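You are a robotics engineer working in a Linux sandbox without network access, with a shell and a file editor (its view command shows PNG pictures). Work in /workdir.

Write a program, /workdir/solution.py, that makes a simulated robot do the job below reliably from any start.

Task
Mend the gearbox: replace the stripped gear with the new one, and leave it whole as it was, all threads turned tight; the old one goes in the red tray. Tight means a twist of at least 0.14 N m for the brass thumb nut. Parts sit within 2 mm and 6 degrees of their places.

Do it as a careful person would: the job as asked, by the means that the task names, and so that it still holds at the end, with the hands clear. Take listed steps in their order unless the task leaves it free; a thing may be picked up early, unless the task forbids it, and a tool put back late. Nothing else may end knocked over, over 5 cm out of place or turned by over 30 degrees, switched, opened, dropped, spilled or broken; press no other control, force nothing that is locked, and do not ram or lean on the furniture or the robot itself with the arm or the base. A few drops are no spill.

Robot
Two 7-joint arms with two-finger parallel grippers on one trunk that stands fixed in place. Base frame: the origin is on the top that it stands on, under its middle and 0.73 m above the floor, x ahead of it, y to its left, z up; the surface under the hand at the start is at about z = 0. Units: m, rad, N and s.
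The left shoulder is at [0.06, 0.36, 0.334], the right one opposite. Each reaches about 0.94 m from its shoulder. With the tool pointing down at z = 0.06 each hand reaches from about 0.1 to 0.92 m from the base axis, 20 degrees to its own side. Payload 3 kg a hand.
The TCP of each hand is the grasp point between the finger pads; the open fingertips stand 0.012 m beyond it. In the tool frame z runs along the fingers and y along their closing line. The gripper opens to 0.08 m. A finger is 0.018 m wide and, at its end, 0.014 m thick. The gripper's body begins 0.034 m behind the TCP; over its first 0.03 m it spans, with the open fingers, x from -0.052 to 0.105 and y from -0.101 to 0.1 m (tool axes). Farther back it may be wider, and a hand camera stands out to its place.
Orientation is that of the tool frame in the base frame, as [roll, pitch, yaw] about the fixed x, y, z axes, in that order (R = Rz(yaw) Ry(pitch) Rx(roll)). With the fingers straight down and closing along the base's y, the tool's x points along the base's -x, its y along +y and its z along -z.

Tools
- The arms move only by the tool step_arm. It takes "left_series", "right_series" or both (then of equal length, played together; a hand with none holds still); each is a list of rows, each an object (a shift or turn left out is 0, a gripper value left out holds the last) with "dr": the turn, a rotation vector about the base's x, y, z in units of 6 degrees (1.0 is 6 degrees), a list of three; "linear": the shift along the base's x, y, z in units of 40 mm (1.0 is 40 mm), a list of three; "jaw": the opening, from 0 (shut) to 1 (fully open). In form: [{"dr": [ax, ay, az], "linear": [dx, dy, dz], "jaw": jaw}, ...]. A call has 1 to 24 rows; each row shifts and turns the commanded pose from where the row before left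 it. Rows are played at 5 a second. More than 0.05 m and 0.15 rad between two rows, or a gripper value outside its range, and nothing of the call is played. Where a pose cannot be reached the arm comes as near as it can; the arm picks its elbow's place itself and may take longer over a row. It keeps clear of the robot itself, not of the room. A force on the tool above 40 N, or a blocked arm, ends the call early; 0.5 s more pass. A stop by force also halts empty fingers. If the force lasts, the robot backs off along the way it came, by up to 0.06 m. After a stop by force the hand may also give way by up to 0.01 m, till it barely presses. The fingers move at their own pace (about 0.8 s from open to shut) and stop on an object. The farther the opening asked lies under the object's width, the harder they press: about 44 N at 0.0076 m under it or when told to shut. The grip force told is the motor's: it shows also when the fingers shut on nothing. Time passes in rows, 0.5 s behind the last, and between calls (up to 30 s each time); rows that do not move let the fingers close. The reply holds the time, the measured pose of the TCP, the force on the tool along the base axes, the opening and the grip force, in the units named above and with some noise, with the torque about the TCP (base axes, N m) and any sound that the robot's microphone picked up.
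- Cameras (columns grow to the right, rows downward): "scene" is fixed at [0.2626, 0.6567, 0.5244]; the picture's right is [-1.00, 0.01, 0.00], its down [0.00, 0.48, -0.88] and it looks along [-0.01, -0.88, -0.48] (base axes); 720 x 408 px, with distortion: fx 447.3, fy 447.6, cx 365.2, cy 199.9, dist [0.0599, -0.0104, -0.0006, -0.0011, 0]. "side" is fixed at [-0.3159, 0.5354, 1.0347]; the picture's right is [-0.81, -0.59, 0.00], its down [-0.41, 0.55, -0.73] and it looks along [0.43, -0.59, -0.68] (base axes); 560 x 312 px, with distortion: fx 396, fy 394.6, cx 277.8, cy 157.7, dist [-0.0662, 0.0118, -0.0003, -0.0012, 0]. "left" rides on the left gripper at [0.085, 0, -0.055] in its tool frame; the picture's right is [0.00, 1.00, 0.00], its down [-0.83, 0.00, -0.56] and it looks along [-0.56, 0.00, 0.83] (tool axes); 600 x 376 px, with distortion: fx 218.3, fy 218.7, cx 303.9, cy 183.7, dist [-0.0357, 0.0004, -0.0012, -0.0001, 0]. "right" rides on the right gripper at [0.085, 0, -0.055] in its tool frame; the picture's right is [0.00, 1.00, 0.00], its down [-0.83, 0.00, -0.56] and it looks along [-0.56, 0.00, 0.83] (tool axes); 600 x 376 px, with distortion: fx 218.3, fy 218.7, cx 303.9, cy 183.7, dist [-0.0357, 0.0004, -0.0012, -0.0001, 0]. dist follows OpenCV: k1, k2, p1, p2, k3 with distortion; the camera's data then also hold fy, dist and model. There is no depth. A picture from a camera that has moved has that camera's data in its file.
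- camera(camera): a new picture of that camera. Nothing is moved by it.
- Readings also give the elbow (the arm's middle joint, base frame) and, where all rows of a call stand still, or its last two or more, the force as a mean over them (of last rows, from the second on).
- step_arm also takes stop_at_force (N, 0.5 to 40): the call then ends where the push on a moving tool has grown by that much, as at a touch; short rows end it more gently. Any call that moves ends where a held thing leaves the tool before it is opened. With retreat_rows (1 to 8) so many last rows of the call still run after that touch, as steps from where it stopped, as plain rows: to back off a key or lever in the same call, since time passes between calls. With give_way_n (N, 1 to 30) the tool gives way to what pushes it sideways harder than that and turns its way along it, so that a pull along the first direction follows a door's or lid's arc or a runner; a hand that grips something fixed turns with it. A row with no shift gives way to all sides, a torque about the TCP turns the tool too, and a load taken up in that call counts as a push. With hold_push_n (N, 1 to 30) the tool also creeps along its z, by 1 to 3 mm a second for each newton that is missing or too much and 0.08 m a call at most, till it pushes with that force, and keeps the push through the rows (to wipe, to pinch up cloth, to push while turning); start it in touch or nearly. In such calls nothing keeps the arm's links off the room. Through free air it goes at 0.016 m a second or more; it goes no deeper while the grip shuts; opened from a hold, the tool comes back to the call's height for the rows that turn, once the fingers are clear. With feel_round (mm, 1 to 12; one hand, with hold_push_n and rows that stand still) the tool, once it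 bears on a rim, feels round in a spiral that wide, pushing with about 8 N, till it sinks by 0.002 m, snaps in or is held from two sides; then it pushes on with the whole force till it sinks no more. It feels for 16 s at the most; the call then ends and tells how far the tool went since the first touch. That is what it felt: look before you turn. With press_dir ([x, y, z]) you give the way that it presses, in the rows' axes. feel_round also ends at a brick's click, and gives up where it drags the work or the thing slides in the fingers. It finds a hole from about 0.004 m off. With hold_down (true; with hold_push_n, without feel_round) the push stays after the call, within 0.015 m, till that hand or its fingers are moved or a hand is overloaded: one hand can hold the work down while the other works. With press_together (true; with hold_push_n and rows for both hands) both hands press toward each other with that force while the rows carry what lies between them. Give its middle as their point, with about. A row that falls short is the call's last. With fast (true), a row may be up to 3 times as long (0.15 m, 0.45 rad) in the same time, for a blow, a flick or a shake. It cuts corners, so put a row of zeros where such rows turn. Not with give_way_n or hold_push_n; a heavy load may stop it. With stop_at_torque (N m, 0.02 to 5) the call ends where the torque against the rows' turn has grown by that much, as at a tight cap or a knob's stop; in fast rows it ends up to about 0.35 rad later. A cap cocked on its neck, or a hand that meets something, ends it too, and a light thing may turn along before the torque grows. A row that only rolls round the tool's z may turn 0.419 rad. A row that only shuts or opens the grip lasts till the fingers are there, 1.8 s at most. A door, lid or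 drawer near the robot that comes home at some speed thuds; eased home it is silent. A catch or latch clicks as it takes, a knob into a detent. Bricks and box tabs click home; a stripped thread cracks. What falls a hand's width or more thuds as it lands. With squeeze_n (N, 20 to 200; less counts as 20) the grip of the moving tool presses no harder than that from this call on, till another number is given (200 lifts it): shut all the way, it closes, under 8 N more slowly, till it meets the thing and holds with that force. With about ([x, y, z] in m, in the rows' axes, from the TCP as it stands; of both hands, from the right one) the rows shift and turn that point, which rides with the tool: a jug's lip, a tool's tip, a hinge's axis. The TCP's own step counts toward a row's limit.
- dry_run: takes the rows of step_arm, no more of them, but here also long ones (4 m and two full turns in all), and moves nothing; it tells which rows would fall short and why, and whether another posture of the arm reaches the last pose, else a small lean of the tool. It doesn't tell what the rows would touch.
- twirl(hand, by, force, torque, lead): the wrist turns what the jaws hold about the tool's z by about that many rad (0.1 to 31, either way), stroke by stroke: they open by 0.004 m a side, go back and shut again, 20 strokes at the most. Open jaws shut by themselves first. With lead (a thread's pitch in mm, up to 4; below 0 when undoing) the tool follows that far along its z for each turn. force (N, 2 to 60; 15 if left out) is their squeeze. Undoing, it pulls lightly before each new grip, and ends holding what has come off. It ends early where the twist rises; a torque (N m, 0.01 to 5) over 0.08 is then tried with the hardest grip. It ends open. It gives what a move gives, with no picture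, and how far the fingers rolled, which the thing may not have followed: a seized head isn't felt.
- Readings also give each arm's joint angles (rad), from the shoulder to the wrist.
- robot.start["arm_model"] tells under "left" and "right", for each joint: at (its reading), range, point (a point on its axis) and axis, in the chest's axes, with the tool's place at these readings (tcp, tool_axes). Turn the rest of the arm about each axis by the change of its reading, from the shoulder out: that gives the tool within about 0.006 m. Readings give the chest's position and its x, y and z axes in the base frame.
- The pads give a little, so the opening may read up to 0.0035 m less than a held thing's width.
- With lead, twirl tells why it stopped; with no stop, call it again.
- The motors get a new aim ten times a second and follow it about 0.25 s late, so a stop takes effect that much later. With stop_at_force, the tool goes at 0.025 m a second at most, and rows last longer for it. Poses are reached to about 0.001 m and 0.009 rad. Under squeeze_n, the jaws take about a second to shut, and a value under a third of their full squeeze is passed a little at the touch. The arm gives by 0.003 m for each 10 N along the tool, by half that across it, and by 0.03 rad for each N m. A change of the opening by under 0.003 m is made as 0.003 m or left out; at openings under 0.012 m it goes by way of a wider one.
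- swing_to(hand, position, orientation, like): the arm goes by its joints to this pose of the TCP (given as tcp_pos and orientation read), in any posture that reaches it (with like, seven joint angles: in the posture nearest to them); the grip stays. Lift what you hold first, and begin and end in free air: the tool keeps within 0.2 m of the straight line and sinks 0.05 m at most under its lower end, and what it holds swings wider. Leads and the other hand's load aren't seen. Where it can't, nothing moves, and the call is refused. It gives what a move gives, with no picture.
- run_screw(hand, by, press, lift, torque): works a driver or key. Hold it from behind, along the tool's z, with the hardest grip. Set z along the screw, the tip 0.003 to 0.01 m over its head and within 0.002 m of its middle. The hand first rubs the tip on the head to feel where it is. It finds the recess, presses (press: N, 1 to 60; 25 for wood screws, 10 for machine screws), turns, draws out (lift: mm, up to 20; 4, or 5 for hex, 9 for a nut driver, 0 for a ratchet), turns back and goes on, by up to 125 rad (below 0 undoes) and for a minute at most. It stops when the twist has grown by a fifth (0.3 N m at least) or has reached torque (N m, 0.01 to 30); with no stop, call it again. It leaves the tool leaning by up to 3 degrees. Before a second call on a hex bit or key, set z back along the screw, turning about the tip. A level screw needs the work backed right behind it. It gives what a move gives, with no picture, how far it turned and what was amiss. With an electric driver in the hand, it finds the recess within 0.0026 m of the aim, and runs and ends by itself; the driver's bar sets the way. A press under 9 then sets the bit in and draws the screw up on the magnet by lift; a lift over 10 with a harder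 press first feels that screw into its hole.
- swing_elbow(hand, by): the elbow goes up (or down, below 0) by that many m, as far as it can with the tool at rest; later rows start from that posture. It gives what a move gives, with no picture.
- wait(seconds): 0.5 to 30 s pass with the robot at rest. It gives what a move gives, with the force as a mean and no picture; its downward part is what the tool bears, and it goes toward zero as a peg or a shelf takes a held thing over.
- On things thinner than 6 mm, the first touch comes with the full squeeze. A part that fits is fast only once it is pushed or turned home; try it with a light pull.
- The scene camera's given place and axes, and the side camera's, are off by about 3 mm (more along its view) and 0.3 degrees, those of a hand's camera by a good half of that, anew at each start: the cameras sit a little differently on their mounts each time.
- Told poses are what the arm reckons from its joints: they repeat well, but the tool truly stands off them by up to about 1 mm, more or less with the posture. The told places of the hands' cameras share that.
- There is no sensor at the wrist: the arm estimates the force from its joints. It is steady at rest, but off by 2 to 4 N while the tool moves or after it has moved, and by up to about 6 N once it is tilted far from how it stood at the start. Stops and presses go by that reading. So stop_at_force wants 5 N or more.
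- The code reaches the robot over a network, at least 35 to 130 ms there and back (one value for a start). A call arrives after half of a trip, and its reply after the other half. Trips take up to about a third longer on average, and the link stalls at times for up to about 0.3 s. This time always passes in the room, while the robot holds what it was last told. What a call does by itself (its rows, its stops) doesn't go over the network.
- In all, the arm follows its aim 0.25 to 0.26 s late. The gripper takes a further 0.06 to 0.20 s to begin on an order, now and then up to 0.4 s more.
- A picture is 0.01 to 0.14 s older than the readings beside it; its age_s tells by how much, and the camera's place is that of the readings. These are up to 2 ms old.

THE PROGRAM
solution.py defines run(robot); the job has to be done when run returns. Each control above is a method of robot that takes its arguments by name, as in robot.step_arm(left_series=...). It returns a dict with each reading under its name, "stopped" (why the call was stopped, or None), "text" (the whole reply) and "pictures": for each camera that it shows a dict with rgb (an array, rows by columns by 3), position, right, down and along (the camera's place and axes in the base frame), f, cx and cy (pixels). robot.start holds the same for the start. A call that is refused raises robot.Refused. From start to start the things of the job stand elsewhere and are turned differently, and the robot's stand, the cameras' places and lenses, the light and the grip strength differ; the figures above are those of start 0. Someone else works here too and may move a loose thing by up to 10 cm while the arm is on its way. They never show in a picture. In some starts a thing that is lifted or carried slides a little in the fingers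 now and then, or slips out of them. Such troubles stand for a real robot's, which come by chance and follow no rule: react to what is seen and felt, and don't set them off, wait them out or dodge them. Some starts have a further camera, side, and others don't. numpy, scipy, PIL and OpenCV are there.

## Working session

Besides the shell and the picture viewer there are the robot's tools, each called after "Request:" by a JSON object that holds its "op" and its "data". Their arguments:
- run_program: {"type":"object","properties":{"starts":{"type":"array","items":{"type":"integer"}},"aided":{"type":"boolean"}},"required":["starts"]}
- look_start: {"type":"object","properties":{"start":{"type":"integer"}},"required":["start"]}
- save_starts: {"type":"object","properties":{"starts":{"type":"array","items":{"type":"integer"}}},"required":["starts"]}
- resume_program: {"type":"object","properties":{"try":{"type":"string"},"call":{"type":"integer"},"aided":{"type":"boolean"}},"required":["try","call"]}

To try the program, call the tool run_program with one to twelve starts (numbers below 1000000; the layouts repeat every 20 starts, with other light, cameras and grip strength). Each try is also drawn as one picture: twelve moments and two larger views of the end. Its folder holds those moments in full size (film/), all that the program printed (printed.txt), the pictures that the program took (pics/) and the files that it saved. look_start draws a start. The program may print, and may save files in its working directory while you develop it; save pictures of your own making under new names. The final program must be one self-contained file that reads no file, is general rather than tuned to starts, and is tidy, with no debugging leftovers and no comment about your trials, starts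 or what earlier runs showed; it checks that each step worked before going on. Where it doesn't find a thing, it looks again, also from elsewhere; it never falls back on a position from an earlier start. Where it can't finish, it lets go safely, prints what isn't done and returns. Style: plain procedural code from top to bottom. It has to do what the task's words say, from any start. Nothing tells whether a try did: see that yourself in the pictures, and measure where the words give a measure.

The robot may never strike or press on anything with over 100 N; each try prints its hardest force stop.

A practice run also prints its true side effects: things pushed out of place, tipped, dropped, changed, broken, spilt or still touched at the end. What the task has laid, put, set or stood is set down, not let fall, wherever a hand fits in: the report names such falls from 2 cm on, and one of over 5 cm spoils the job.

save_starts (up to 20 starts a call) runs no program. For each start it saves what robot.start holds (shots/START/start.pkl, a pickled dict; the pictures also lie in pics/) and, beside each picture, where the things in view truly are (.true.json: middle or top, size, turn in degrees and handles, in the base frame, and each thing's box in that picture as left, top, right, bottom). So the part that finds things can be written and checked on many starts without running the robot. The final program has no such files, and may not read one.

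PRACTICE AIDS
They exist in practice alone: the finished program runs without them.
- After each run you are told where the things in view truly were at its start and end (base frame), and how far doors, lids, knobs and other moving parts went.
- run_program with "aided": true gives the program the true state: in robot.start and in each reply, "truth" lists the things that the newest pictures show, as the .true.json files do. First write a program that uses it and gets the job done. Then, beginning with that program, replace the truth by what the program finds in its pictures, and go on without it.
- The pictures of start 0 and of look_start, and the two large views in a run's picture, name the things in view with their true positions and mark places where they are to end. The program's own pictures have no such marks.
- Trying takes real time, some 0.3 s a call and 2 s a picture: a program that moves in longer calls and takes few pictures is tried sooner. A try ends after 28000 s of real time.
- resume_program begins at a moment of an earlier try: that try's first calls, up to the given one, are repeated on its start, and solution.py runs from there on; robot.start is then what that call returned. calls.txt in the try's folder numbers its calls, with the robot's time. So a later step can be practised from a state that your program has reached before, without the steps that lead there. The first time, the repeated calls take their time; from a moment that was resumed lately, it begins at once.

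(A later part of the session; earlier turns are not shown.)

```bash
cd /workdir && cat src/d_job.py | sed -n 1,420p
```

```text
# ---------------------------------------------------------------- looking for things

SURVEYS = ((0.36, -0.10), (0.36, -0.24), (0.36, 0.08), (0.28, -0.10))


def survey(x, y):
    """Two pictures of the table from high above."""
    views = []
    for dy in (0.06, -0.04):
        travel(tool_at([x, y + dy, 0.30], 0, 0.45))
        views.append(look())
    return views


def find_gearbox():
    """Searches the table for the gearbox. Returns the pictures that show it."""
    for x, y in SURVEYS:
        views = survey(x, y)
        for _, T in find_pattern(views, BLUE, 0.016, plate_pattern):
            T, quality = locate(views, gearbox(), T, [0.01, 0.01, 0, 0, 0, 0.1], in_hand(views[0]),
                                reaches=(8, 6, 4, 3, 2))
            if quality > 0.5:
                S.box = T
                return views
    raise Setback("the gearbox was not found")


def calibrate(views=()):
    """Looks at the gearbox from all sides, which also tells how the camera sits on the hand."""
    at, views = S.box[:3, 3] + 0.15 * UP, list(views)
    for offset in (2.2, 0.7, -0.8, -2.3):
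        travel(tool_at(at, middle_yaw(at) + offset))
        views.append(look())
    T, quality = locate(views, gearbox(), S.box, [0.005, 0.005, 0.0005, 0, 0, 0.03],
                        reaches=(8, 6, 4, 3, 2, 2, 2), calibrate=True)
    if quality < 0.45:
        S.mount[S.hand] = np.zeros(6)
        find_gearbox()
        raise Setback("the gearbox is not where it was seen")
    S.box = T
    S.calibrated.add(S.hand)


def check_gearbox():
    """Measures the gearbox anew from where the hand is. Returns the picture."""
    view = look()
    T, quality = locate([view], gearbox(), S.box, [0.003, 0.003, 0, 0, 0, 0.03], in_hand(view))
    if quality < 0.4:
        find_gearbox()
        raise Setback("the gearbox is not where it was seen")
    S.box = T
    return view


def hand_for(at, hand):
    """The hand asked for or, if a place is too near its shoulder, the other one."""
    return hand if reach_to(at, hand) > NEAR else max(SIDE, key=lambda each: reach_to(at, each))


def work_with(hand, width=GAPE):
    """Makes this hand the working one, with its camera known and its jaws open."""
    if hand != S.hand:
        rest()
        S.hand = hand
    if hand not in S.calibrated:
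        calibrate()
    if abs(opening() - width) > 0.002:
        set_jaws(width)


def see_tray(views):
    """Returns whether the pictures show the red tray, and notes its place."""
    score, T = find_pattern(views, RED, 0.022, tray_pattern)[0]
    S.tray = T if score > 0.45 else None
    return S.tray is not None


def find_tray():
    if not any(see_tray(survey(x, y)) for x, y in ((0.36, S.box[1, 3] + 0.15), *SURVEYS)):
        raise Setback("the red tray was not found")


def close_views(at):
    """Two pictures of a place from close by and from different sides."""
    ways = np.array([(offset, lean, height) for offset in np.linspace(-2.4, 2.4, 13)
                     for lean in (0, -0.3, 0.4) for height in (0.085, 0.125, 0.165)])
    options = np.array([tool_at([*at[:2], height], middle_yaw(at) + offset, lean)
                        for offset, lean, height in ways])
    room = roominess(height_map() + 0.035, options)
    costs = np.where(room > 1, 0.1 * abs(ways[:, 0] - 1) + 3 * abs(ways[:, 1]) + 20 * ways[:, 2], np.inf)
    views = []
    for _ in range(2):
        k = first_in_reach(options, costs)
        travel(options[k])
        views.append(look())
        costs = costs + 5 * (abs(wrap(ways[:, 0] - ways[k, 0])) < 1.5)
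    return views


def settled(T):
    """A pose that was seen, made upright and put on the table or the board if it is nearly so."""
    if tilt_of(T) > 0.12:
        return T
    T = frame(T[:3, 3], turn(heading(T[:3, :3]) * UP))
    for level in (S.box[2, 3], S.box[2, 3] + BOARD):
        if abs(T[2, 3] - level) < 0.0025:
            return raised(T, level - T[2, 3])
    return T


def inspect(name, at):
    """Looks closely for a part about a place. Returns whether it is there, and notes how it lies."""
    if not S.held:
        work_with(hand_for(at, S.hand), 0.08)
    try:
        views = close_views(at)
    except Setback:
        return False
    for T, merit in sightings(views, name, at):
        if merit > 1.3:
            if height_on_pin(name, T) is None:
                S.loose[name] = settled(T)
            else:
                S.fitted[name] = max(0, height_on_pin(name, T))
            return True
    return False


def search(name, views=()):
    """Looks for a part that is not accounted for: where it last was, then all over the table."""
    if name in S.last and inspect(name, S.last.pop(name)):
        return
    for place in [None] * bool(views) + list(SURVEYS):
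        if not S.held:
            work_with("left", 0.08)
        views = survey(*place) if place else views
        for T, merit in sightings(views, name):
            if merit > 1.0 and inspect(name, apply(T, PARTS[name].middle)):
                return
    raise Setback(f"the {name} was not found")


def lose(name):
    """Forgets where a part is, but for a hint where to look first."""
    S.last[name] = (S.loose.pop(name) if name in S.loose else seat_of(name))[:3, 3]
    S.fitted.pop(name, None)


def still_there(name, view):
    """Measures a loose part anew. Returns whether it is where it was last seen."""
    T, quality = locate_part([view], name, S.loose[name], [0.003, 0.003, 0.0004, 0, 0, 0.05])
    if quality > 0.35 and quality + coverage([view], name, T) > 0.65:
        S.loose[name] = T
        return True
    lose(name)
    return False


def shows(view, name):
    """Whether most of a loose part should show in a view."""
    part, T = PARTS[name], S.loose[name]
    points, _ = outline(view, [(part.shape, T)], surroundings(name) + in_hand(view))
    return len(points) > 50 and in_picture(view, project(view, apply(T, part.corners))).all()


def check_seated(name, view, height=0.0):
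    """Looks whether a part that has just been let go sits on its pin, at this height above its seat."""
    seat, corners = raised(seat_of(name), height), PARTS[name].corners
    T, quality = locate_part([view], name, seat, [0.0007, 0.0007, 0.003, 0.04, 0.04, 0.01])
    if quality < 0.35 or np.abs(apply(T, corners) - apply(seat, corners))[:, 2].max() > 0.0015:
        lose(name)
        raise Setback(f"the {name} does not sit in its place")
    S.fitted[name] = height


# ---------------------------------------------------------------- taking and setting down

WORK_YAW = -np.pi / 3       # of the hand over the spindle, in the gearbox's frame
LEANS = (-0.45, 0.75)       # how far the hand can lean when it is down at the table


def close_on(name, T, squeeze=200):
    """Shuts the jaws on the part that stands at T."""
    set_jaws(0, squeeze_n=squeeze)
    if not 0.01 < opening() < 0.03:
        set_jaws(GAPE)
        glide(raised(S.aim[S.hand], 0.04), 0.01)
        lose(name)
        raise Setback(f"the jaws did not get hold of the {name}")
    S.grip = np.linalg.inv(measured()) @ T
    S.grip[1, 3] = 0


def now_holding(name):
    S.held = name
    S.loose.pop(name, None)
    S.fitted.pop(name, None)


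def let_go():
    """Opens the jaws round what they hold, without a push, and rises from it."""
    S.held = None
    glide(measured())
    set_jaws(GAPE)
    glide(raised(S.aim[S.hand], 0.035), 0.02)


def come_down(goal, name):
    """Lowers the open jaws round a part."""
    travel(raised(goal, 0.035))
    if glide(goal, 0.005, stop_at_force=12):
        glide(raised(S.aim[S.hand], 0.04), 0.01)
        lose(name)
        raise Setback(f"the hand met something on its way to the {name}")
    settle(goal)


def grasps(name):
    """Ways to take a loose part: pairs of a tool pose and a cost.

    A square grip is best. Next come those in which the hand can set the part down upright.
    """
    part, T = PARTS[name], S.loose[name]
    axis, middle = T[:3, 2], middle_yaw(T[:3, 3])
    offsets = np.linspace(-WRIST_RANGE, WRIST_RANGE, 27)
    if np.hypot(*axis[:2]) > 0.2:
        offsets = wrap(np.arctan2(axis[1], axis[0]) - middle + np.array([0, np.pi]))
    ground, outside = apply(T, part.corners)[:, 2].min(), hand_points(GAPE)
    for yaw in middle + offsets:
        cost = 0.3 * abs(wrap(yaw - heading(T[:3, :3]) - WORK_YAW) if name in ("lid", "knob") else yaw - middle)
        square = np.arctan2(axis[:2] @ [np.cos(yaw), np.sin(yaw)], axis[2])
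        if LEANS[0] < square < LEANS[1]:
            yield tool_at(apply(T, part.grip * UP), yaw, square), cost
        for lean in (LEANS[0], -0.3, 0, 0.3, 0.55, LEANS[1]):
            tool = tool_at(apply(T, part.waist * UP), yaw, lean) @ frame(-0.005 * UP)
            lift = max(0, ground + 0.002 - apply(tool, outside)[:, 2].min())
            slant = wrap(lean - square)
            if lift < 0.006:
                yield raised(tool, lift), cost + 3 + abs(slant) + 6 * abs(slant - np.clip(slant, *LEANS))


def choose_grasp(name):
    """The tool pose with which to take a loose part."""
    options, costs = map(np.array, zip(*grasps(name)))
    room = roominess(height_map(name), options)
    return options[first_in_reach(options, np.where(room > 0, costs - 0.6 * room, np.inf))]


def pick(name, hand):
    """Takes a loose part, if it can with the hand asked for."""
    work_with(hand_for(S.loose[name][:3, 3], hand))
    try:
        goal = choose_grasp(name)
    except Setback:
        lose(name)
        raise
    grasp = np.linalg.inv(S.loose[name]) @ goal
    travel(raised(goal, 0.06))
    if not still_there(name, look()):
        raise Setback(f"the {name} is not where it was seen")
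    come_down(S.loose[name] @ grasp, name)
    T = S.loose[name]
    if not still_there(name, look()) or np.linalg.norm((S.loose[name] - T)[:3, 3]) > 0.003:
        glide(raised(S.aim[S.hand], 0.04), 0.01)
        raise Setback(f"the {name} is not between the jaws")
    close_on(name, T)
    now_holding(name)
    glide(raised(S.aim[S.hand], 0.02), 0.01)


def slant_of(grip):
    """The lean of the hand at which a part held in this way is upright."""
    return np.arctan2(grip[0, 2], -grip[2, 2])


def held_squarely(view):
    """Looks at the held part. Returns whether it sits as it was taken, straight under the hand."""
    name, before = S.held, S.grip
    spread = [0.002, 0.0005, 0.0003, 0, 0.05, 0.03 * (name == "lid")]
    T, quality = locate_part([view], name, view.tool @ before, spread, axes=view.tool[:3, :3])
    seen = np.linalg.inv(view.tool) @ T
    moved = np.linalg.norm((seen - before) @ [*PARTS[name].middle, 1])
    if quality < 0.35:
        return False
    if moved > 0.0025 or abs(slant_of(seen)) > 0.1:
        S.grip = seen
        return False
    if name == "lid":
        S.grip = frame(before[:3, 3], seen[:3, :3])
    return True


def standing_pose(name, grip):
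    """The tool pose, about the origin, that stands a held part as upright as the hand can."""
    slant, outside = slant_of(grip), hand_points(GAPE)
    for lean in sorted([slant, *np.arange(-0.6, 0.9, 0.05)], key=lambda lean: abs(wrap(lean - slant))):
        tool = tool_at([0, 0, 0], 0, lean)
        lowest = apply(tool @ grip, PARTS[name].corners)[:, 2].min()
        if apply(tool, outside)[:, 2].min() > lowest + 0.0015:
            return frame(-np.r_[(tool @ grip)[:2, 3], lowest]) @ tool
    raise Setback(f"the {name} cannot be set down as it is held")


def spot_options(name, grip, reserved):
    """Tool poses that would stand a part, held in this way, on the board, and their costs."""
    heights, pose = height_map(reserved=reserved), standing_pose(name, grip)
    gaps = distance_transform_edt(heights < BOARD + 0.003) * CELL
    options, costs = [], []
    for x in np.arange(-0.065, 0.09, 0.015):
        for y in np.arange(-0.315, -0.09, 0.015):
            spot = apply(S.board, [x, y, BOARD])
            cramped = max(0, (NEAR + 0.03 if name == "old gear" else 0.23) - reach_to(spot, "right"))
            for offset in np.linspace(-WRIST_RANGE, WRIST_RANGE, 19) if on_map(gaps, spot) > 0.028 else []:
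                options.append(frame(spot, turn((middle_yaw(spot) + offset) * UP)) @ pose)
                costs.append(40 * cramped + 5 * np.hypot(x, y) + 0.15 * abs(offset))
    if not options:
        raise Setback(f"there is no room to set the {name} down")
    options = np.array(options)
    parts = options @ grip
    footprints = np.einsum("nij,pj->npi", parts[:, :3, :3], PARTS[name].corners[::2]) + parts[:, None, :3, 3]
    gap = on_map(gaps, footprints).min(1)
    on_board = within(apply(np.linalg.inv(S.board), footprints)[..., :2], -84, 104, -330, 0).all(1)
    room = roominess(heights, options) * on_board * (gap > 0.018)
    return options, np.where(room > 0, costs - 0.5 * room + 100 * np.maximum(0, 0.04 - gap), np.inf)


def choose_spot():
    """The tool pose at which the held part would stand free on the board, leaving room for the lid."""
    reserved = []
    if "lid" in S.fitted and "new gear" not in S.fitted:
        grip = np.linalg.inv(tool_at(PARTS["lid"].grip * UP, WORK_YAW))
        options, costs = spot_options("lid", grip, [])
        reserved = [(LID, options[costs.argmin()] @ grip)]
    options, costs = spot_options(S.held, S.grip, reserved)
    return options[first_in_reach(options, costs)]


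def stand(goal):
    """Lowers the held part until it stands, about at the goal, and lets it go."""
    name = S.held
    travel(raised(goal, 0.02))
    for _ in range(3):
        if not glide(raised(goal, -0.014), 0.003, stop_at_force=6) or measured()[2, 3] < goal[2, 3] + 0.002:
            break
    T = frame(measured()[:3, 3], goal[:3, :3]) @ S.grip
    S.loose[name] = settled(raised(T, goal[2, 3] - measured()[2, 3]))
    let_go()
    if not still_there(name, look()):
        search(name)


def set_down():
    """Stands the held part on a free spot of the board."""
    for _ in range(4):
        goal, slant = choose_spot(), slant_of(S.grip)
        travel(raised(goal, 0.07))
        view = look()
        held_squarely(view)
        near = [other for other, T in S.loose.items() if np.linalg.norm((T - goal)[:2, 3]) < 0.13]
        gone = [other for other in near if shows(view, other) and not still_there(other, view)]
        for other in gone:
            search(other)
        if not gone and abs(slant_of(S.grip) - slant) < 0.2:
            return stand(goal)
    raise Setback(f"no spot for the {S.held} stayed free")


# ---------------------------------------------------------------- the gearbox's parts

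STROKE = np.radians(300)    # a whole number of the nut's flutes, so that the jaws land on the same flats
THREAD = 0.006              # how far a nut runs down its stud
FEED = 0.001 * STROKE / (2 * np.pi)


def work_pose(name, height=0.0, turned=0.0):
    """The tool pose that grips a part on its pin; for a nut, at the start of a stroke that tightens."""
    at = apply(seat_of(name), (PARTS[name].grip + height) * UP)
    if "nut" in name:
        return tool_at(at, middle_yaw(at) + STROKE / 2 - turned)
    return tool_at(at, heading(S.box[:3, :3]) + WORK_YAW + np.pi * (S.hand == "right"))


def roll_rows(angle, step=0.415):
    """Rows that turn a nut and follow its thread."""
    count = int(abs(angle) / step) + 1
    return [row(FEED * angle / STROKE / count * UP, angle / count * UP)] * count


def swing_jaws(goal):
    """Opens the jaws round a nut and brings them to the start of a stroke."""
    play([jaw_row(0.031)] + rows_between(S.aim[S.hand], frame(S.aim[S.hand][:3, 3], goal[:3, :3])))
    settle(goal)


def unscrew(name):
    """Turns a nut until it can be lifted, and ends holding it."""
    for _ in range(14):
        close_on(name, raised(seat_of(name), S.fitted[name]))
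        play(roll_rows(STROKE))
        S.fitted[name] = min(THREAD, S.fitted[name] + FEED)
        if S.fitted[name] > 0.9 * THREAD:
            before = measured()[2, 3]
            shift(0.003 * UP)
            if measured()[2, 3] > before + 0.0018:
                return
            shift(-0.003 * UP)
        swing_jaws(work_pose(name, S.fitted[name], STROKE))
    glide(raised(S.aim[S.hand], 0.04), 0.01)
    raise Setback(f"the {name} does not come off")


def take_off(name, hand):
    """Takes a part off the gearbox, and ends holding it."""
    work_with(hand)
    travel(work_pose(name, 0.05, STROKE))
    check_gearbox()
    come_down(work_pose(name, S.fitted[name], STROKE), name)
    if "nut" in name:
        unscrew(name)
    else:
```

```bash
cd /workdir && cat src/d_job.py | sed -n 420,680p; cat src/z_debug.py
```

```text
    else:
        close_on(name, raised(seat_of(name), S.fitted[name]))
    now_holding(name)
    for _ in range(9 if name == "knob" else 0):
        before = measured()[2, 3]
        shift(0.0015 * UP)
        if measured()[2, 3] > before + 0.0012:
            break
    clear = work_pose(name, PARTS[name].entry + 0.008)[2, 3]
    if glide(raised(S.aim[S.hand], clear - S.aim[S.hand][2, 3]), 0.004):
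        let_go()
        lose(name)
        raise Setback(f"the {name} is stuck")


def take(name, hand):
    """Takes a part from wherever it is."""
    if name not in S.fitted and name not in S.loose:
        search(name)
    (take_off if name in S.fitted else pick)(name, hand)


def hold(name, hand, squarely=True):
    """Gets a part into a hand, setting it down and taking it anew as often as needed."""
    for _ in range(5):
        if S.held == name and S.hand == hand and (held_squarely(look()) or not squarely):
            return
        if S.held:
            set_down()
        take(name, hand)
    raise Setback(f"the {name} could not be taken squarely")


def line_up(goal):
    """Comes down the last millimetres to a pose, working off what is left of a miss to the side."""
    glide(raised(goal, 0.005), 0.01)
    trust_reading()
    for _ in range(5):
        miss = goal[:2, 3] - measured()[:2, 3]
        shift([*(0.6 * miss * (np.abs(miss) > 0.00025)), -0.001])


def sink(goal, entry, lead):
    """Lowers the held part until the hand lags its aim by the lead. Returns its height over the goal."""
    while True:
        height = measured()[2, 3] - goal[2, 3]
        lag = measured()[2, 3] - S.aim[S.hand][2, 3]
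        if lag > lead or height < -0.005:
            return height
        if shift((-0.004 if 0.007 < height < entry - 0.005 and lag < 0.001 else -0.0012) * UP):
            return height


def feel_for_pin():
    play([row()] * 3, hold_push_n=8, feel_round=5)
    S.aim[S.hand] = measured()


def work_in(name, goal, entry):
    """Lowers the held part over its pin. Returns whether it got to the goal.

    If it bears on the pin's tip, the hand feels round. If it catches farther down, as a lid does on a
    stud or a gear on the worm, the hand turns it to and fro, a little wider each time.
    """
    line_up(raised(goal, entry + 0.0025))
    feels, turns = 2, [0, 1, -1, 2, -2, 3, -3]
    for attempt in range(12):
        height = sink(goal, entry, 0.0018 + 0.00015 * attempt)
        on_tip = height > entry - 0.003
        if height < (0.0025 if name == "knob" else 0.0008 if name == "lid" else 0.0012):
            return True
        if on_tip and feels:
            feels -= 1
            feel_for_pin()
        elif not on_tip and len(turns) > 1:
            angle = (turns[1] - turns.pop(0)) * (0.012 if name == "lid" else 0.08)
            play([row(rotation=angle / 6 * UP)] * 6)
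        else:
            break
    return height < 0.0025 and not on_tip


def seated_pose(name):
    """The tool pose that puts the held part in its seat."""
    goal = seat_of(name) @ np.linalg.inv(S.grip)
    if name == "lid" or name == "knob" and abs(yaw_of(goal) - middle_yaw(goal[:3, 3])) < WRIST_RANGE:
        return goal
    rotation = work_pose(name)[:3, :3]
    return frame(seat_of(name)[:3, 3] - rotation @ S.grip[:3, 3], rotation)


def thread_on(name):
    """Brings the held part down its pin: to its seat, or a nut to the start of its thread."""
    stop = THREAD if "nut" in name else 0
    entry = PARTS[name].entry - stop
    travel(raised(seated_pose(name), stop + entry + 0.012))
    if not held_squarely(check_gearbox()):
        set_down()
        raise Setback(f"the {name} slid in the fingers")
    goal = raised(seated_pose(name), stop)
    if not work_in(name, goal, entry):
        glide(raised(S.aim[S.hand], goal[2, 3] + entry + 0.012 - S.aim[S.hand][2, 3]), 0.005)
        set_down()
        raise Setback(f"the {name} does not go on its pin")
    S.held, S.fitted[name] = None, stop


def press_knob():
    """Pushes the knob home in small steps, until it snaps."""
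    for _ in range(9):
        if "heard" in S.reading["text"] or S.reading[S.hand + "_contact_force"][2] > 34:
            break
        shift(-0.0012 * UP)


def tighten(name):
    """Turns a nut that has run down, with the full grip. Returns whether the wrist felt it go tight."""
    swing_jaws(work_pose(name, 0, STROKE / 2))
    play(roll_rows(-0.05))
    slack = twist()
    set_jaws(0, squeeze_n=200)
    for _ in range(18):
        play(roll_rows(-0.05))
        if twist() - slack > 0.3:
            break
    loaded = twist()
    set_jaws(0.031)
    return loaded - max(slack, twist()) > 0.24


def screw_down(name):
    """Takes a nut that rests on the start of its thread, and turns it down until it is tight."""
    let_go()
    check_seated(name, check_gearbox(), THREAD)
    come_down(work_pose(name, THREAD), name)
    for stroke in range(16):
        near = S.fitted[name] < 1.5 * FEED
        close_on(name, raised(seat_of(name), S.fitted[name]), 30 if near else 20)
        if not near:
            play([row(-0.0012 * UP)] * (stroke < 2) + roll_rows(-STROKE))
        elif play(roll_rows(-STROKE, 0.22), stop_at_torque=0.15) and tighten(name):
            return
        S.fitted[name] = max(0, S.fitted[name] - FEED)
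        swing_jaws(work_pose(name, S.fitted[name]))
    let_go()
    lose(name)
    raise Setback(f"the {name} does not get tight")


# ---------------------------------------------------------------- the job

def get_bearings(name):
    """Finds the gearbox, the tray and the new gear."""
    views = find_gearbox()
    calibrate(views)
    S.board, S.back = S.box, S.box[0, 3] + 0.118
    see_tray(views)
    search(name, views)


def lay_aside(name):
    """Takes a part off the gearbox and stands it on the board."""
    for _ in range(4):
        if S.held:
            set_down()
        if name in S.loose and tilt_of(S.loose[name]) < 0.12 and S.loose[name][2, 3] < BOARD + 0.003:
            return
        take(name, "left")
    raise Setback(f"the {name} does not stay standing")


def in_tray(name):
    if name not in S.loose or S.tray is None:
        return False
    return within(apply(np.linalg.inv(S.tray) @ S.loose[name], PARTS[name].middle)[:2], -50, 50, -42, 42)


def discard(name):
    """Stands a part in the red tray, which only the right hand can reach."""
    if S.tray is None:
        find_tray()
    if S.held != name and name not in S.fitted and name not in S.loose:
        search(name)
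    if in_tray(name):
        return
    hold(name, "right", squarely=False)
    ways = np.array([(x, y, offset) for x in (-0.02, 0, 0.02) for y in (-0.018, -0.009, 0, 0.009, 0.018)
                     for offset in np.linspace(-2.4, 2.4, 25)])
    tray, pose = S.tray, standing_pose(name, S.grip)
    options = np.array([frame(apply(tray, [x, y, 0.013]), turn((middle_yaw(tray[:3, 3]) + offset) * UP)) @ pose
                        for x, y, offset in ways])
    room = roominess(height_map(), options)
    goal = options[first_in_reach(options, np.where(room > 0, abs(ways) @ (30, 30, 0.5) - room, np.inf))]
    travel(raised(goal, 0.12))
    if not see_tray([look()]) or np.linalg.norm((S.tray - tray)[:2, 3]) > 0.012:
        raise Setback("the red tray is not where it was seen")
    stand(goal)
    if not in_tray(name):
        raise Setback(f"the {name} is not in the tray")


def put_on(name):
    """Puts a part in its place on the gearbox."""
    hold(name, "left")
    thread_on(name)
    if name == "knob":
        press_knob()
    if "nut" in name:
        screw_down(name)
    let_go()
    check_seated(name, look())


STEPS = (
    (get_bearings, "new gear", "find the gearbox and the new gear"),
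    (lay_aside, "knob", "pull the knob off"),
    (lay_aside, "first nut", "undo the first nut"),
    (lay_aside, "second nut", "undo the second nut"),
    (lay_aside, "lid", "lift the lid off"),
    (discard, "old gear", "put the old gear in the red tray"),
    (put_on, "new gear", "put the new gear in"),
    (put_on, "lid", "put the lid on"),
    (put_on, "first nut", "tighten the first nut"),
    (put_on, "second nut", "tighten the second nut"),
    (put_on, "knob", "press the knob on"),
)


def persist(step, *arguments):
    """Tries a step until it works out. Returns whether it did."""
    for _ in range(6):
        try:
            step(*arguments)
            return True
        except (Setback, S.robot.Refused) as reason:
            print(f"Setback: {reason}.")
    return False


def run(robot):
    S.robot, S.reading = robot, robot.start
    S.aim, S.mount, S.whites, S.calibrated = {}, {}, {}, set()
    S.box = S.tray = S.held = S.grip = None
    S.fitted = dict.fromkeys(["old gear", "lid", "first nut", "second nut", "knob"], 0)
    S.loose, S.last = {}, {}
    for S.hand in SIDE:
        S.aim[S.hand], S.mount[S.hand], S.whites[S.hand] = measured(), np.zeros(6), []
    persist(rest)
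    S.hand = "left"
    for number, (step, name, _) in enumerate(STEPS):
        if not persist(step, name):
            print("Not done: " + "; ".join(words for _, _, words in STEPS[number:]) + ".")
            break
    else:
        print("The gearbox is mended, and the old gear is in the red tray.")
    persist(lambda: S.held and set_down())
    persist(rest)


# ================================================================ practice-only logging
import pickle as _pk, time as _tm, traceback as _tb
_D = SimpleNamespace(depth=0, n=0, truth=[])
def _f(x):
    if isinstance(x, np.ndarray) and x.shape == (4, 4):
        R = x[:3, :3] if x[2, 2] > -0.3 else x[:3, :3] @ DOWN
        return '<%.1f %.1f %.1f y%.3f t%.3f%s>' % (*(x[:3, 3] * 1e3), heading(R), np.arccos(np.clip(R[2, 2], -1, 1)), '' if x[2, 2] > -0.3 else 'v')
    if isinstance(x, (float, np.floating)): return '%.4g' % x
    if isinstance(x, (tuple, list)): return '(' + ' '.join(_f(a) for a in x[:6]) + ')'
    if isinstance(x, np.ndarray): return str(np.round(x * 1e3, 1).tolist()) if x.size < 8 else '[]'
    if isinstance(x, SimpleNamespace): return '#%s' % getattr(x, 'n', '')
    return str(x)[:40]
def _log(*a): print('%6.1f' % S.reading['time_s'], '.' * _D.depth, *a, flush=True)
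def _wrap(name, enter=True, nargs=3):
    g = globals()
    if name not in g: return
    f = g[name]
    def w(*a, **k):
        if enter: _log(name, *[_f(x) for x in a[:nargs]])
        _D.depth += 1; t = _tm.process_time()
        try: r = f(*a, **k)
        finally: _D.depth -= 1
        t = _tm.process_time() - t
        if r is not None or not enter: _log(name, *([] if enter else [_f(x) for x in a[:nargs]]), '->', _f(r), 'cpu %.1f' % t if t > 1 else '')
        return r
    g[name] = w
_look = look
def look():
    real = S.robot.camera; got = {}
    class R:
        def camera(self, **k): got['r'] = real(**k); return got['r']
    robot, S.robot = S.robot, R()
    try: v = _look()
    finally: S.robot = robot
    _D.n += 1; v.n = _D.n; T = got['r'].get('truth') or []; _D.truth = T
    st = {k: getattr(S, k, None) for k in ('hand', 'box', 'tray', 'held', 'grip', 'fitted', 'loose', 'mount', 'back', 'board', 'whites', 'last')}
    _pk.dump(dict(pic=got['r']['pictures'][S.hand], r={k: x for k, x in S.reading.items() if k not in ('pictures', 'truth')}, truth=T, state=st), open('v%03d.pkl' % _D.n, 'wb'))
    short = lambda t: '%s%s y%s t%s' % (t['name'].split()[-1] if 'strip' not in t['name'] else 'old', [round(c * 1e3) for c in t['centre']], t.get('yaw'), t.get('tilt'))
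    near = [short(t) for t in T if 'centre' in t and any(k in t['name'] for k in ('gear', 'nut', 'knob')) and 'leaf' not in t['name'] and np.linalg.norm(np.array(t['centre']) - v.tool[:3, 3]) < 0.075]
    _log('look', v.n, _f(v.tool), 'w %.1f' % (opening() * 1e3), 'held %s %s' % (S.held, _f(v.tool @ S.grip)) if S.held else '', *near)
    return v
_locate = locate
def locate(views, pieces, T, spread, *a, **k):
    r = _locate(views, pieces, T, spread, *a, **k)
    if not getattr(_D, 'quiet', 0): _log('  fit', _f(T), '->', _f(r), _f(S.mount[S.hand]) if k.get('calibrate') else '')
    return r
_recognise = recognise
def recognise(*a):
    _D.quiet = 1
    try: r = _recognise(*a)
    finally: _D.quiet = 0
    _log('  recognise', a[1], _f(a[2]), '->', _f(r)); return r
_play = play
def play(rows, **k):
    try: return _play(rows, **k)
    finally:
        r = S.reading; x = [l[:90] for l in r['text'].split('\n') if not l.startswith(('left', 'right', 'chest', 'time_s', 'stops so far', 'hardest press'))]
        if x or _D.verbose: _log('    play', len(rows), _f(measured()), 'lag %.1f' % (1e3 * (measured()[2, 3] - S.aim[S.hand][2, 3])), 'F', r[S.hand + '_contact_force'], 'M', twist(), 'w %.1f' % (opening() * 1e3), r[S.hand + '_finger_force'], *x)
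_D.verbose = 0
def _loud(name):
    g = globals()
    if name not in g: return
    f = g[name]
    def w(*a, **k):
        _D.verbose += 1
        try: return f(*a, **k)
        finally: _D.verbose -= 1
    g[name] = w
for _n in 'work_in press_knob tighten screw_down take_off stand'.split(): _loud(_n)
for _n in 'find_gearbox calibrate find_tray search inspect take_off pick set_down unscrew thread_on work_in sink feel_for_pin press_knob screw_down tighten stand rest check_seated'.split(): _wrap(_n)
for _n in 'choose_grasp choose_spot blobs held_squarely still_there in_reach see_tray'.split(): _wrap(_n, False)
_persist = persist
def persist(step, *name):
    _log('=====', step.__name__, *name); return _persist(step, *name)
_straighten = swing
def swing(g):
    a = S.reading[S.hand + '_joint angles']; r = _straighten(g); b = S.reading[S.hand + '_joint angles']
    _log('swing', r, a, '->', b, *[l[:90] for l in S.reading['text'].split('\n') if 'leant' in l or 'stopped' in l]); return r
_run = run
def run(robot):
    try: _run(robot)
    except Exception:
        _tb.print_exc(); raise
    finally: print('\n'.join([' ' * 150] * 12))
```

```bash
cd /workdir && cat src/c_motion.py src/a_shapes.py
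```

```text
# ---------------------------------------------------------------- moving

SIDE = {"left": 1, "right": -1}
SHOULDER = {hand: np.array([0.06, 0.36 * side]) for hand, side in SIDE.items()}
WRIST_RANGE = 2.7       # how far the hand may be turned from the middle of the wrist's range
NEAR = 0.31             # with its wrist nearer to its shoulder, an arm swings the elbow far out
SKYLINE = 0.135         # whatever is carried stays above this
GAPE = 0.038            # the opening with which the jaws come down round a part


def measured():
    rotation = Rotation.from_euler("xyz", S.reading[S.hand + "_orientation"]).as_matrix()
    return frame(S.reading[S.hand + "_tcp_pos"], rotation)


def opening():
    return S.reading[S.hand + "_gripper_width"]


def twist():
    return S.reading[S.hand + "_moment"][2]


def bearing(at):
    dx, dy = at[:2] - SHOULDER[S.hand]
    return np.arctan2(dy, dx)


def reach_to(at, hand):
    return np.linalg.norm(at[..., :2] - SHOULDER[hand], axis=-1)


def middle_yaw(at):
    """The yaw of the hand that puts the wrist in the middle of its range."""
    return bearing(at) - SIDE[S.hand] * np.pi / 4


def yaw_of(T):
    middle = middle_yaw(T[:3, 3])
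    return middle + wrap(heading(T[:3, :3] @ DOWN) - middle)


def row(shift=(0, 0, 0), rotation=(0, 0, 0)):
    return {"linear": [float(v / 0.04) for v in shift],
            "dr": [float(v / np.radians(6)) for v in rotation]}


def jaw_row(width):
    return {**row(), "jaw": float(width / 0.08)}


def rows_between(A, B, step=0.045, angle=0.14):
    """Rows from one tool pose to another, turning the way that the wrist allows."""
    yaws = np.array([yaw_of(A), yaw_of(B)])
    tilts = np.array([Rotation.from_matrix(turn(-yaw * UP) @ T[:3, :3] @ DOWN).as_rotvec()
                      for yaw, T in zip(yaws, (A, B))])
    shift, tilting = B[:3, 3] - A[:3, 3], np.linalg.norm(tilts[1] - tilts[0])
    if np.linalg.norm(shift) < 0.0015 and np.abs(tilts).max() < 1e-4:
        angle = max(angle, 0.415)
    count = int(max(np.linalg.norm(shift) / step, (abs(yaws[1] - yaws[0]) + tilting) / angle)) + 1
    rotations = [turn((1 - s, s) @ yaws * UP) @ turn((1 - s, s) @ tilts)
                 for s in np.linspace(0, 1, count + 1)]
    return [row(shift / count, Rotation.from_matrix(b @ a.T).as_rotvec())
            for a, b in zip(rotations, rotations[1:])]


def check_grip():
    """Raises a setback if the held part is no longer between the fingers."""
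    if S.held and S.reading[S.hand + "_finger_force"] < 5:
        S.reading = S.robot.wait(seconds=1.5)
    if S.held and opening() < 0.008:
        name, S.held = S.held, None
        S.last[name] = measured()[:3, 3]
        raise Setback(f"the {name} slipped out of the fingers")


def play(rows, **options):
    """Plays rows with the working hand. Returns whether they were stopped."""
    for first in range(0, len(rows), 24):
        series = rows[first:first + 24]
        S.reading = S.robot.step_arm(**{S.hand + "_series": series}, **options)
        for each in series:
            step = np.r_[np.multiply(each["linear"], 0.04), np.multiply(each["dr"], np.radians(6))]
            S.aim[S.hand] = nudged(S.aim[S.hand], step)
        stopped = S.reading["stopped"]
        if stopped:
            S.aim[S.hand] = measured()
        check_grip()
        if stopped:
            return True
    return False


def shift(by, **options):
    return play([row(by)], **options)


def glide(goal, step=0.045, **options):
    return play(rows_between(S.aim[S.hand], goal, step), **options)


def set_jaws(width, **options):
    play([jaw_row(width)], **options)


def hand_points(width):
    """Points on the outside of the hand, in the tool's frame: fingers, body, camera and wrist."""
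    half = width / 2
    blocks = [(0.010, -0.010, half, half + 0.015, 0.0125), (0.011, -0.011, half, half + 0.020, -0.008),
              (0.012, -0.012, half, half + 0.032, -0.020), (0.036, -0.036, 0, 0.103, -0.030),
              (0.036, -0.036, 0, 0.103, -0.100), (0.107, -0.054, 0, 0.032, -0.031),
              (0.107, -0.054, 0, 0.045, -0.090), (0.065, -0.065, 0, 0.065, -0.140)]
    return np.array([(x, side * y, z) for x0, x1, y0, y1, z in blocks for side in (1, -1)
                     for x in np.linspace(x0, x1, int(abs(x1 - x0) / 0.012) + 2)
                     for y in np.linspace(y0, y1, int((y1 - y0) / 0.012) + 2)])


def waypoints(start, goal):
    """The way from one pose to another, over everything that stands on the table."""
    points = hand_points(GAPE)
    if S.held:
        points = np.vstack([points, apply(S.grip, PARTS[S.held].corners)])
    safe = SKYLINE - min((points @ T[2, :3]).min() for T in (start, goal))
    return [start, raised(start, max(0, safe - start[2, 3])), raised(goal, max(0, safe - goal[2, 3])), goal]


def trust_reading():
    """In free air: keeps the reckoned aim from drifting away from where the hand is."""
    at = measured()[:3, 3]
    S.aim[S.hand] = frame(at + np.clip(S.aim[S.hand][:3, 3] - at, -0.0004, 0.0004), S.aim[S.hand][:3, :3])


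def swing(goal):
    """Goes by the joints to a pose in free air, so that the elbow ends on top. Returns whether it could."""
    angles, side, toward = S.reading[S.hand + "_joint angles"], SIDE[S.hand], bearing(goal[:3, 3])
    like = [-side * toward, angles[1], 0, angles[3], 0, angles[5], side * (yaw_of(goal) - toward)]
    try:
        S.reading = S.robot.swing_to(hand=S.hand, position=goal[:3, 3].tolist(), like=list(map(float, like)),
                                     orientation=Rotation.from_matrix(goal[:3, :3]).as_euler("xyz").tolist())
    except S.robot.Refused:
        return False
    S.aim[S.hand] = measured() if S.reading["stopped"] else goal
    check_grip()
    return not S.reading["stopped"]


def straighten():
    """If the elbow has wandered to one side, rises and swings it back to the top."""
    if abs(S.reading[S.hand + "_joint angles"][2]) > 0.5:
        goal = raised(waypoints(S.aim[S.hand], S.aim[S.hand])[1], 0.03)
        glide(goal)
        swing(goal)


def travel(goal):
    """Takes the hand through free air to a pose, and feels its way on the last stretch down."""
    for _ in range(3):
        apart = np.abs(S.aim[S.hand] - goal)
        if apart[:2, 3].max() > 0.008 or apart[:3, :3].max() > 0.1:
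            straighten()
            way = waypoints(S.aim[S.hand], goal)[:-1]
            legs = [rows_between(A, B) for A, B in zip(way, way[1:]) if not np.allclose(A, B, atol=1e-5)]
            if play([each for leg in legs for each in [row()] + leg][1:]):
                break
        if S.aim[S.hand][2, 3] > goal[2, 3] + 0.003:
            if glide(goal, 0.02, stop_at_force=15):
                glide(raised(S.aim[S.hand], 0.03), 0.02)
                break
        elif not np.allclose(S.aim[S.hand], goal, atol=1e-5):
            glide(goal)
        miss = np.abs(measured() - goal)
        if miss[:3, 3].max() < 0.003 and miss.max() < 0.03:
            trust_reading()
            return
        S.aim[S.hand] = measured()
    raise Setback("the hand did not get where it was sent")


def in_reach(goal):
    """Whether the hand could travel to a pose and its arm follow."""
    way = waypoints(S.aim[S.hand], goal)
    rows = [each for A, B in zip(way, way[1:]) for each in rows_between(A, B, 0.2, 0.6)]
    try:
        return "fall short" not in S.robot.dry_run(**{S.hand + "_series": rows[:24]})["text"]
    except S.robot.Refused:
        return False


def settle(goal):
    """Works off what friction leaves of a move."""
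    for _ in range(4):
        miss = goal[:3, 3] - measured()[:3, 3]
        if np.linalg.norm(miss[:2]) < 0.0007 and abs(miss[2]) < 0.0008:
            break
        shift(0.6 * miss)
    trust_reading()


def rest():
    """Takes the working hand over to its own side, and up out of the other one's way."""
    (x, y, z), side = S.aim[S.hand][:3, 3], SIDE[S.hand]
    glide(raised(S.aim[S.hand], max(0, 0.22 - z)))
    for at in ([max(x, 0.36), side * max(side * y, 0.1), max(z, 0.33)], [0.5, 0.36 * side, 0.56]):
        if not swing(tool_at(at, 0)):
            travel(tool_at(at, 0))


# ---------------------------------------------------------------- finding room

def height_map(but=None, reserved=()):
    """How high things stand on each cell of the map."""
    heights = np.zeros(MAP.shape[:2], np.float32)
    bodies = [apply(T, body.corners) for shape, T in [([PLANK], S.board), *surroundings(but), *reserved]
              for body in shape]
    if S.tray is not None:
        bodies += [apply(S.tray, bulk(oblong(*wall), 9, 32).corners) for wall in
                   ((-61, -56, -51, 51), (56, 61, -51, 51), (-61, 61, -51, -46), (-61, 61, 46, 51))]
    for corners in sorted(bodies, key=lambda corners: corners[:, 2].max()):
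        cells = np.round((corners[:, :2] - MAP[0, 0]) / CELL).astype(np.int32)
        cv2.fillConvexPoly(heights, cv2.convexHull(cells[:, ::-1].copy()), float(corners[:, 2].max()))
    return heights


def on_map(values, points):
    cells = np.round((points[..., :2] - MAP[0, 0]) / CELL).astype(int)
    return values[np.clip(cells[..., 0], 0, len(values) - 1), np.clip(cells[..., 1], 0, values.shape[1] - 1)]


def roominess(heights, poses):
    """For each tool pose: 0 where the hand would touch something, 1 if it is tight, up to 3 if free."""
    points = np.einsum("nij,pj->npi", poses[:, :3, :3], hand_points(GAPE)) + poses[:, None, :3, 3]
    room = 0
    for margin in (0.003, 0.008, 0.016):
        disc = cv2.getStructuringElement(cv2.MORPH_ELLIPSE, (2 * round(margin / CELL) + 1,) * 2)
        leaflet = np.minimum((points[..., 0] + margin - S.back) / 0.73, 0.27)
        floor = np.maximum(on_map(cv2.dilate(heights, disc), points), leaflet)
        room = room + (points[..., 2] > floor + 0.001).all(1)
    return room


def first_in_reach(options, costs):
    """The index of the cheapest of the tool poses that the hand can reach."""
    straighten()
    wrists = options[:, :3, 3] - 0.2 * options[:, :3, 2]
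    costs = np.where(reach_to(wrists, S.hand) > NEAR, costs, np.inf)
    for _ in range(40):
        k = costs.argmin()
        if costs[k] == np.inf:
            break
        if in_reach(options[k]):
            return k
        apart = np.abs(options - options[k])
        costs[(apart[:, :3, 3].max(1) < 0.02) & (apart.max((1, 2)) < 0.2)] = np.inf
    raise Setback("there is no way to reach the place")


"""Mends the gearbox: knob, nuts and lid come off, the gears are swapped, and all goes back on.

Things are found by colour and then measured by fitting their outlines to the edges in the pictures
of the hand cameras. Places are 4x4 frames in metres; the sizes of shapes are given in millimetres.
"""
from types import SimpleNamespace

import cv2
import numpy as np
from scipy.ndimage import distance_transform_edt, uniform_filter1d
from scipy.spatial.transform import Rotation

MM = 0.001
UP = np.array([0.0, 0.0, 1.0])
DOWN = np.diag([-1.0, 1.0, -1.0])

# What the program knows as it goes along; filled in by run().
S = SimpleNamespace()


class Setback(Exception):
    """A step did not work out."""


# ---------------------------------------------------------------- frames

def turn(vector):
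    return Rotation.from_rotvec(vector).as_matrix()


def frame(at=(0, 0, 0), rotation=np.eye(3)):
    T = np.eye(4)
    T[:3, :3], T[:3, 3] = rotation, at
    return T


def apply(T, points):
    return np.asarray(points) @ T[:3, :3].T + T[:3, 3]


def raised(T, height):
    return frame(height * UP) @ T


def nudged(T, step, axes=np.eye(3)):
    """T shifted by step[:3] and turned about its own origin by step[3:], along the given axes."""
    return frame(T[:3, 3] + axes @ step[:3], turn(axes @ step[3:]) @ T[:3, :3])


def unit(v):
    return v / np.maximum(np.linalg.norm(v, axis=-1, keepdims=True), 1e-12)


def wrap(angle):
    return (angle + np.pi) % (2 * np.pi) - np.pi


def heading(rotation):
    """The part of a rotation that is about the vertical."""
    _, _, z, w = Rotation.from_matrix(rotation).as_quat()
    return wrap(2 * np.arctan2(z, w))


def tilt_of(T):
    return np.arccos(np.clip(T[2, 2], -1, 1))


def tool_at(at, yaw, lean=0.0):
    """A tool pose with the fingers down; a lean above 0 lifts the camera's side."""
    return frame(at, turn(yaw * UP) @ turn([0, lean, 0]) @ DOWN)


# ---------------------------------------------------------------- shapes

def ring(radius, sides=32, at=(0, 0)):
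    angles = np.arange(sides) * 2 * np.pi / sides
    return np.column_stack([np.cos(angles), np.sin(angles)]) * radius + at


def oblong(x0, x1, y0, y1, radius=0):
    if not radius:
        return np.array([[x1, y1], [x0, y1], [x0, y0], [x1, y0]], float)
    centres = oblong(x0 + radius, x1 - radius, y0 + radius, y1 - radius)
    return np.array([centre + radius * np.array([np.cos(a), np.sin(a)])
                     for k, centre in enumerate(centres)
                     for a in (k + np.linspace(0, 1, 5)) * np.pi / 2])


def lug(centre, degrees, length):
    angles = np.linspace(-np.pi / 2, np.pi / 2, 11)
    points = np.vstack([8 * np.column_stack([np.cos(angles), np.sin(angles)]),
                        [[-length, 8], [-length, -8]]])
    return points @ turn(np.radians(degrees) * UP)[:2, :2].T + centre


def solid(low, z0, z1, high=None, rims=("sharp", "sharp"), sides=True):
    """A convex prism with points along its edges.

    A "sharp" rim shows wherever it faces the camera, a "round" one only as a silhouette, and None
    not at all. An edge point holds its place, its direction, the normals of its two faces, a place
    just outside the solid, and whether it is sharp.
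    """
    A = np.column_stack([low, np.full(len(low), z0)]) * MM
    B = np.column_stack([low if high is None else high, np.full(len(low), z1)]) * MM
    A2, B2 = np.roll(A, -1, 0), np.roll(B, -1, 0)
    normals = unit(np.cross(A2 - A, B - A))
    edges = []
    for k, normal in enumerate(normals):
        for a, b, other, style, inward in ((A[k], A2[k], -UP, rims[0], UP),
                                           (B[k], B2[k], UP, rims[1], -UP),
                                           (A[k], B[k], normals[k - 1], sides and "sharp", 0 * UP)):
            count = max(1, round(np.linalg.norm(b - a) / 0.002)) if style else 0
            for share in np.arange(count) + 0.5:
                p = a + share / count * (b - a)
                edges.append([*p, *unit(b - a), *normal, *other,
                              *(p + 0.0003 * normal + 0.0002 * inward),
                              style == "sharp" and normal @ other < 0.8])
    return SimpleNamespace(normals=np.vstack([normals, UP, -UP]), corners=np.vstack([A, B]),
                           offsets=np.r_[(normals * A).sum(1), z1 * MM, -z0 * MM],
                           edges=np.array(edges).reshape(-1, 16))


def bulk(low, z0, z1, high=None):
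    """A solid that only hides things and stands in the way."""
    return solid(low, z0, z1, high, rims=(None, None), sides=False)


def hole(radius, z, at=(0, 0), facing=1):
    """The rim of a hole in a level face."""
    A = np.column_stack([ring(radius, 12, at), np.full(12, z)]) * MM
    B = np.roll(A, -1, 0)
    middle, face = (A + B) / 2, np.tile(facing * UP, (12, 1))
    edges = np.column_stack([middle, unit(B - A), face, face, middle + 0.0002 * face, np.ones(12)])
    return SimpleNamespace(normals=UP[None], corners=A, offsets=np.array([-1.0]), edges=edges)


def fingers(opening):
    half = opening / MM / 2
    shape = []
    for side in (1, -1):
        tip, low, high = (oblong(-x, x, *sorted((side * (half + a), side * (half + b))))
                          for x, a, b in ((10, -0.5, 16), (12, 8, 42), (10.5, 1, 18)))
        shape += [bulk(tip, -9, 13), bulk(low, -40, -5, high)]
    return shape


# The gearbox's frame lies under its spindle, level with the table, with y toward the motor.
BOARD = 0.009
PLANK = bulk(oblong(-86, 106, -336, 326), 0, 9)
STUDS = ((56, 12), (-36, -40))
CASE = oblong(-20, 36, -36, 26, 5)
LUGS = [lug(STUDS[0], 0, 22), lug(STUDS[1], 201.8, 21.5)]
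STAND = ([solid(oblong(-55, 70, -60, 140), 9, 15.7), solid(CASE, 43, 66)]
         + [solid(outline, 58.3, 66) for outline in LUGS]
         + [solid(ring(2.6, 12), 86, 99.4, rims=(None, "round"))]
         + [solid(ring(3, 12, at), 69, 78, rims=(None, "round")) for at in STUDS]
         + [bulk(oblong(-14, 46, 38, 56), 20, 88), bulk(oblong(-30, 62, 56, 140), 20, 100),
            bulk(oblong(4, 28, 60, 140), 100, 112), bulk(oblong(-40, 72, 140, 150), 9, 112),
            bulk(oblong(10, 22, 150, 190), 50, 65)])
LID = ([solid(outline, 0, 3) for outline in [CASE] + LUGS]
       + [solid(ring(12), 3, 21, rims=(None, "sharp")), hole(2.95, 21)]
       + [hole(3.4, 3, at) for at in STUDS])
NUT = [solid(ring(10.7), 2.5, 14), solid(ring(6, 24), 0, 2.4, rims=("sharp", None)),
       hole(3, 14), hole(3, 0, facing=-1)]
KNOB = [solid(ring(7.5), 0, 19, rims=("sharp", None)),
        solid(ring(10.5), 20, 24, rims=("round", "round"))]
GEAR = [solid(ring(13.9), 0, 11), solid(ring(6.95, 24), 11, 32, rims=(None, "sharp")),
        hole(2.65, 32), hole(2.65, 0, facing=-1)]

# Colours: the logarithms of red over green and of blue over green, and the spread of each.
GREEN = ((-0.38, -0.90), (0.15, 0.40))
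BRASS = ((0.24, -1.05), (0.15, 0.32))
BEIGE = ((-0.02, -0.13), (0.07, 0.16))
WHITE = ((-0.04, 0.06), (0.09, 0.13))
BROWN = ((0.57, -0.33), (0.14, 0.16))
BLUE = ((-0.34, 0.38), (0.20, 0.22))
RED = ((1.00, -0.02), (0.35, 0.40))


def part(shape, colour, seat, middle, size, grip, waist, entry):
    """A part's looks and handling, from millimetres.

    seat: its place on the gearbox; middle, size: the centre and radius of its bulk; grip: the height
    of the TCP over its base in a square grip; waist: the height at which to take it at a slant;
    entry: how far above its seat it meets its pin.
    """
    return SimpleNamespace(shape=shape, colour=colour, seat=frame(np.array(seat) * MM),
                           middle=np.array(middle) * MM, size=size * MM, grip=grip * MM,
                           waist=waist * MM, entry=entry * MM,
                           corners=np.vstack([s.corners for s in shape]))


PARTS = {
    "knob": part(KNOB, GREEN, (0, 0, 91), (0, 0, 14), 11, 18, 19, 10.5),
    "first nut": part(NUT, BRASS, (*STUDS[0], 69), (0, 0, 8), 10, 16.5, 8.5, 9.5),
    "second nut": part(NUT, BRASS, (*STUDS[1], 69), (0, 0, 8), 10, 16.5, 8.5, 9.5),
    "lid": part(LID, BEIGE, (0, 0, 66), (7, -4, 5), 30, 20, 15, 16),
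    "old gear": part(GEAR, BROWN, (0, 0, 51), (0, 0, 11), 14, 31, 24, 50),
    "new gear": part(GEAR, WHITE, (0, 0, 51), (0, 0, 11), 14, 31, 24, 50),
}
```

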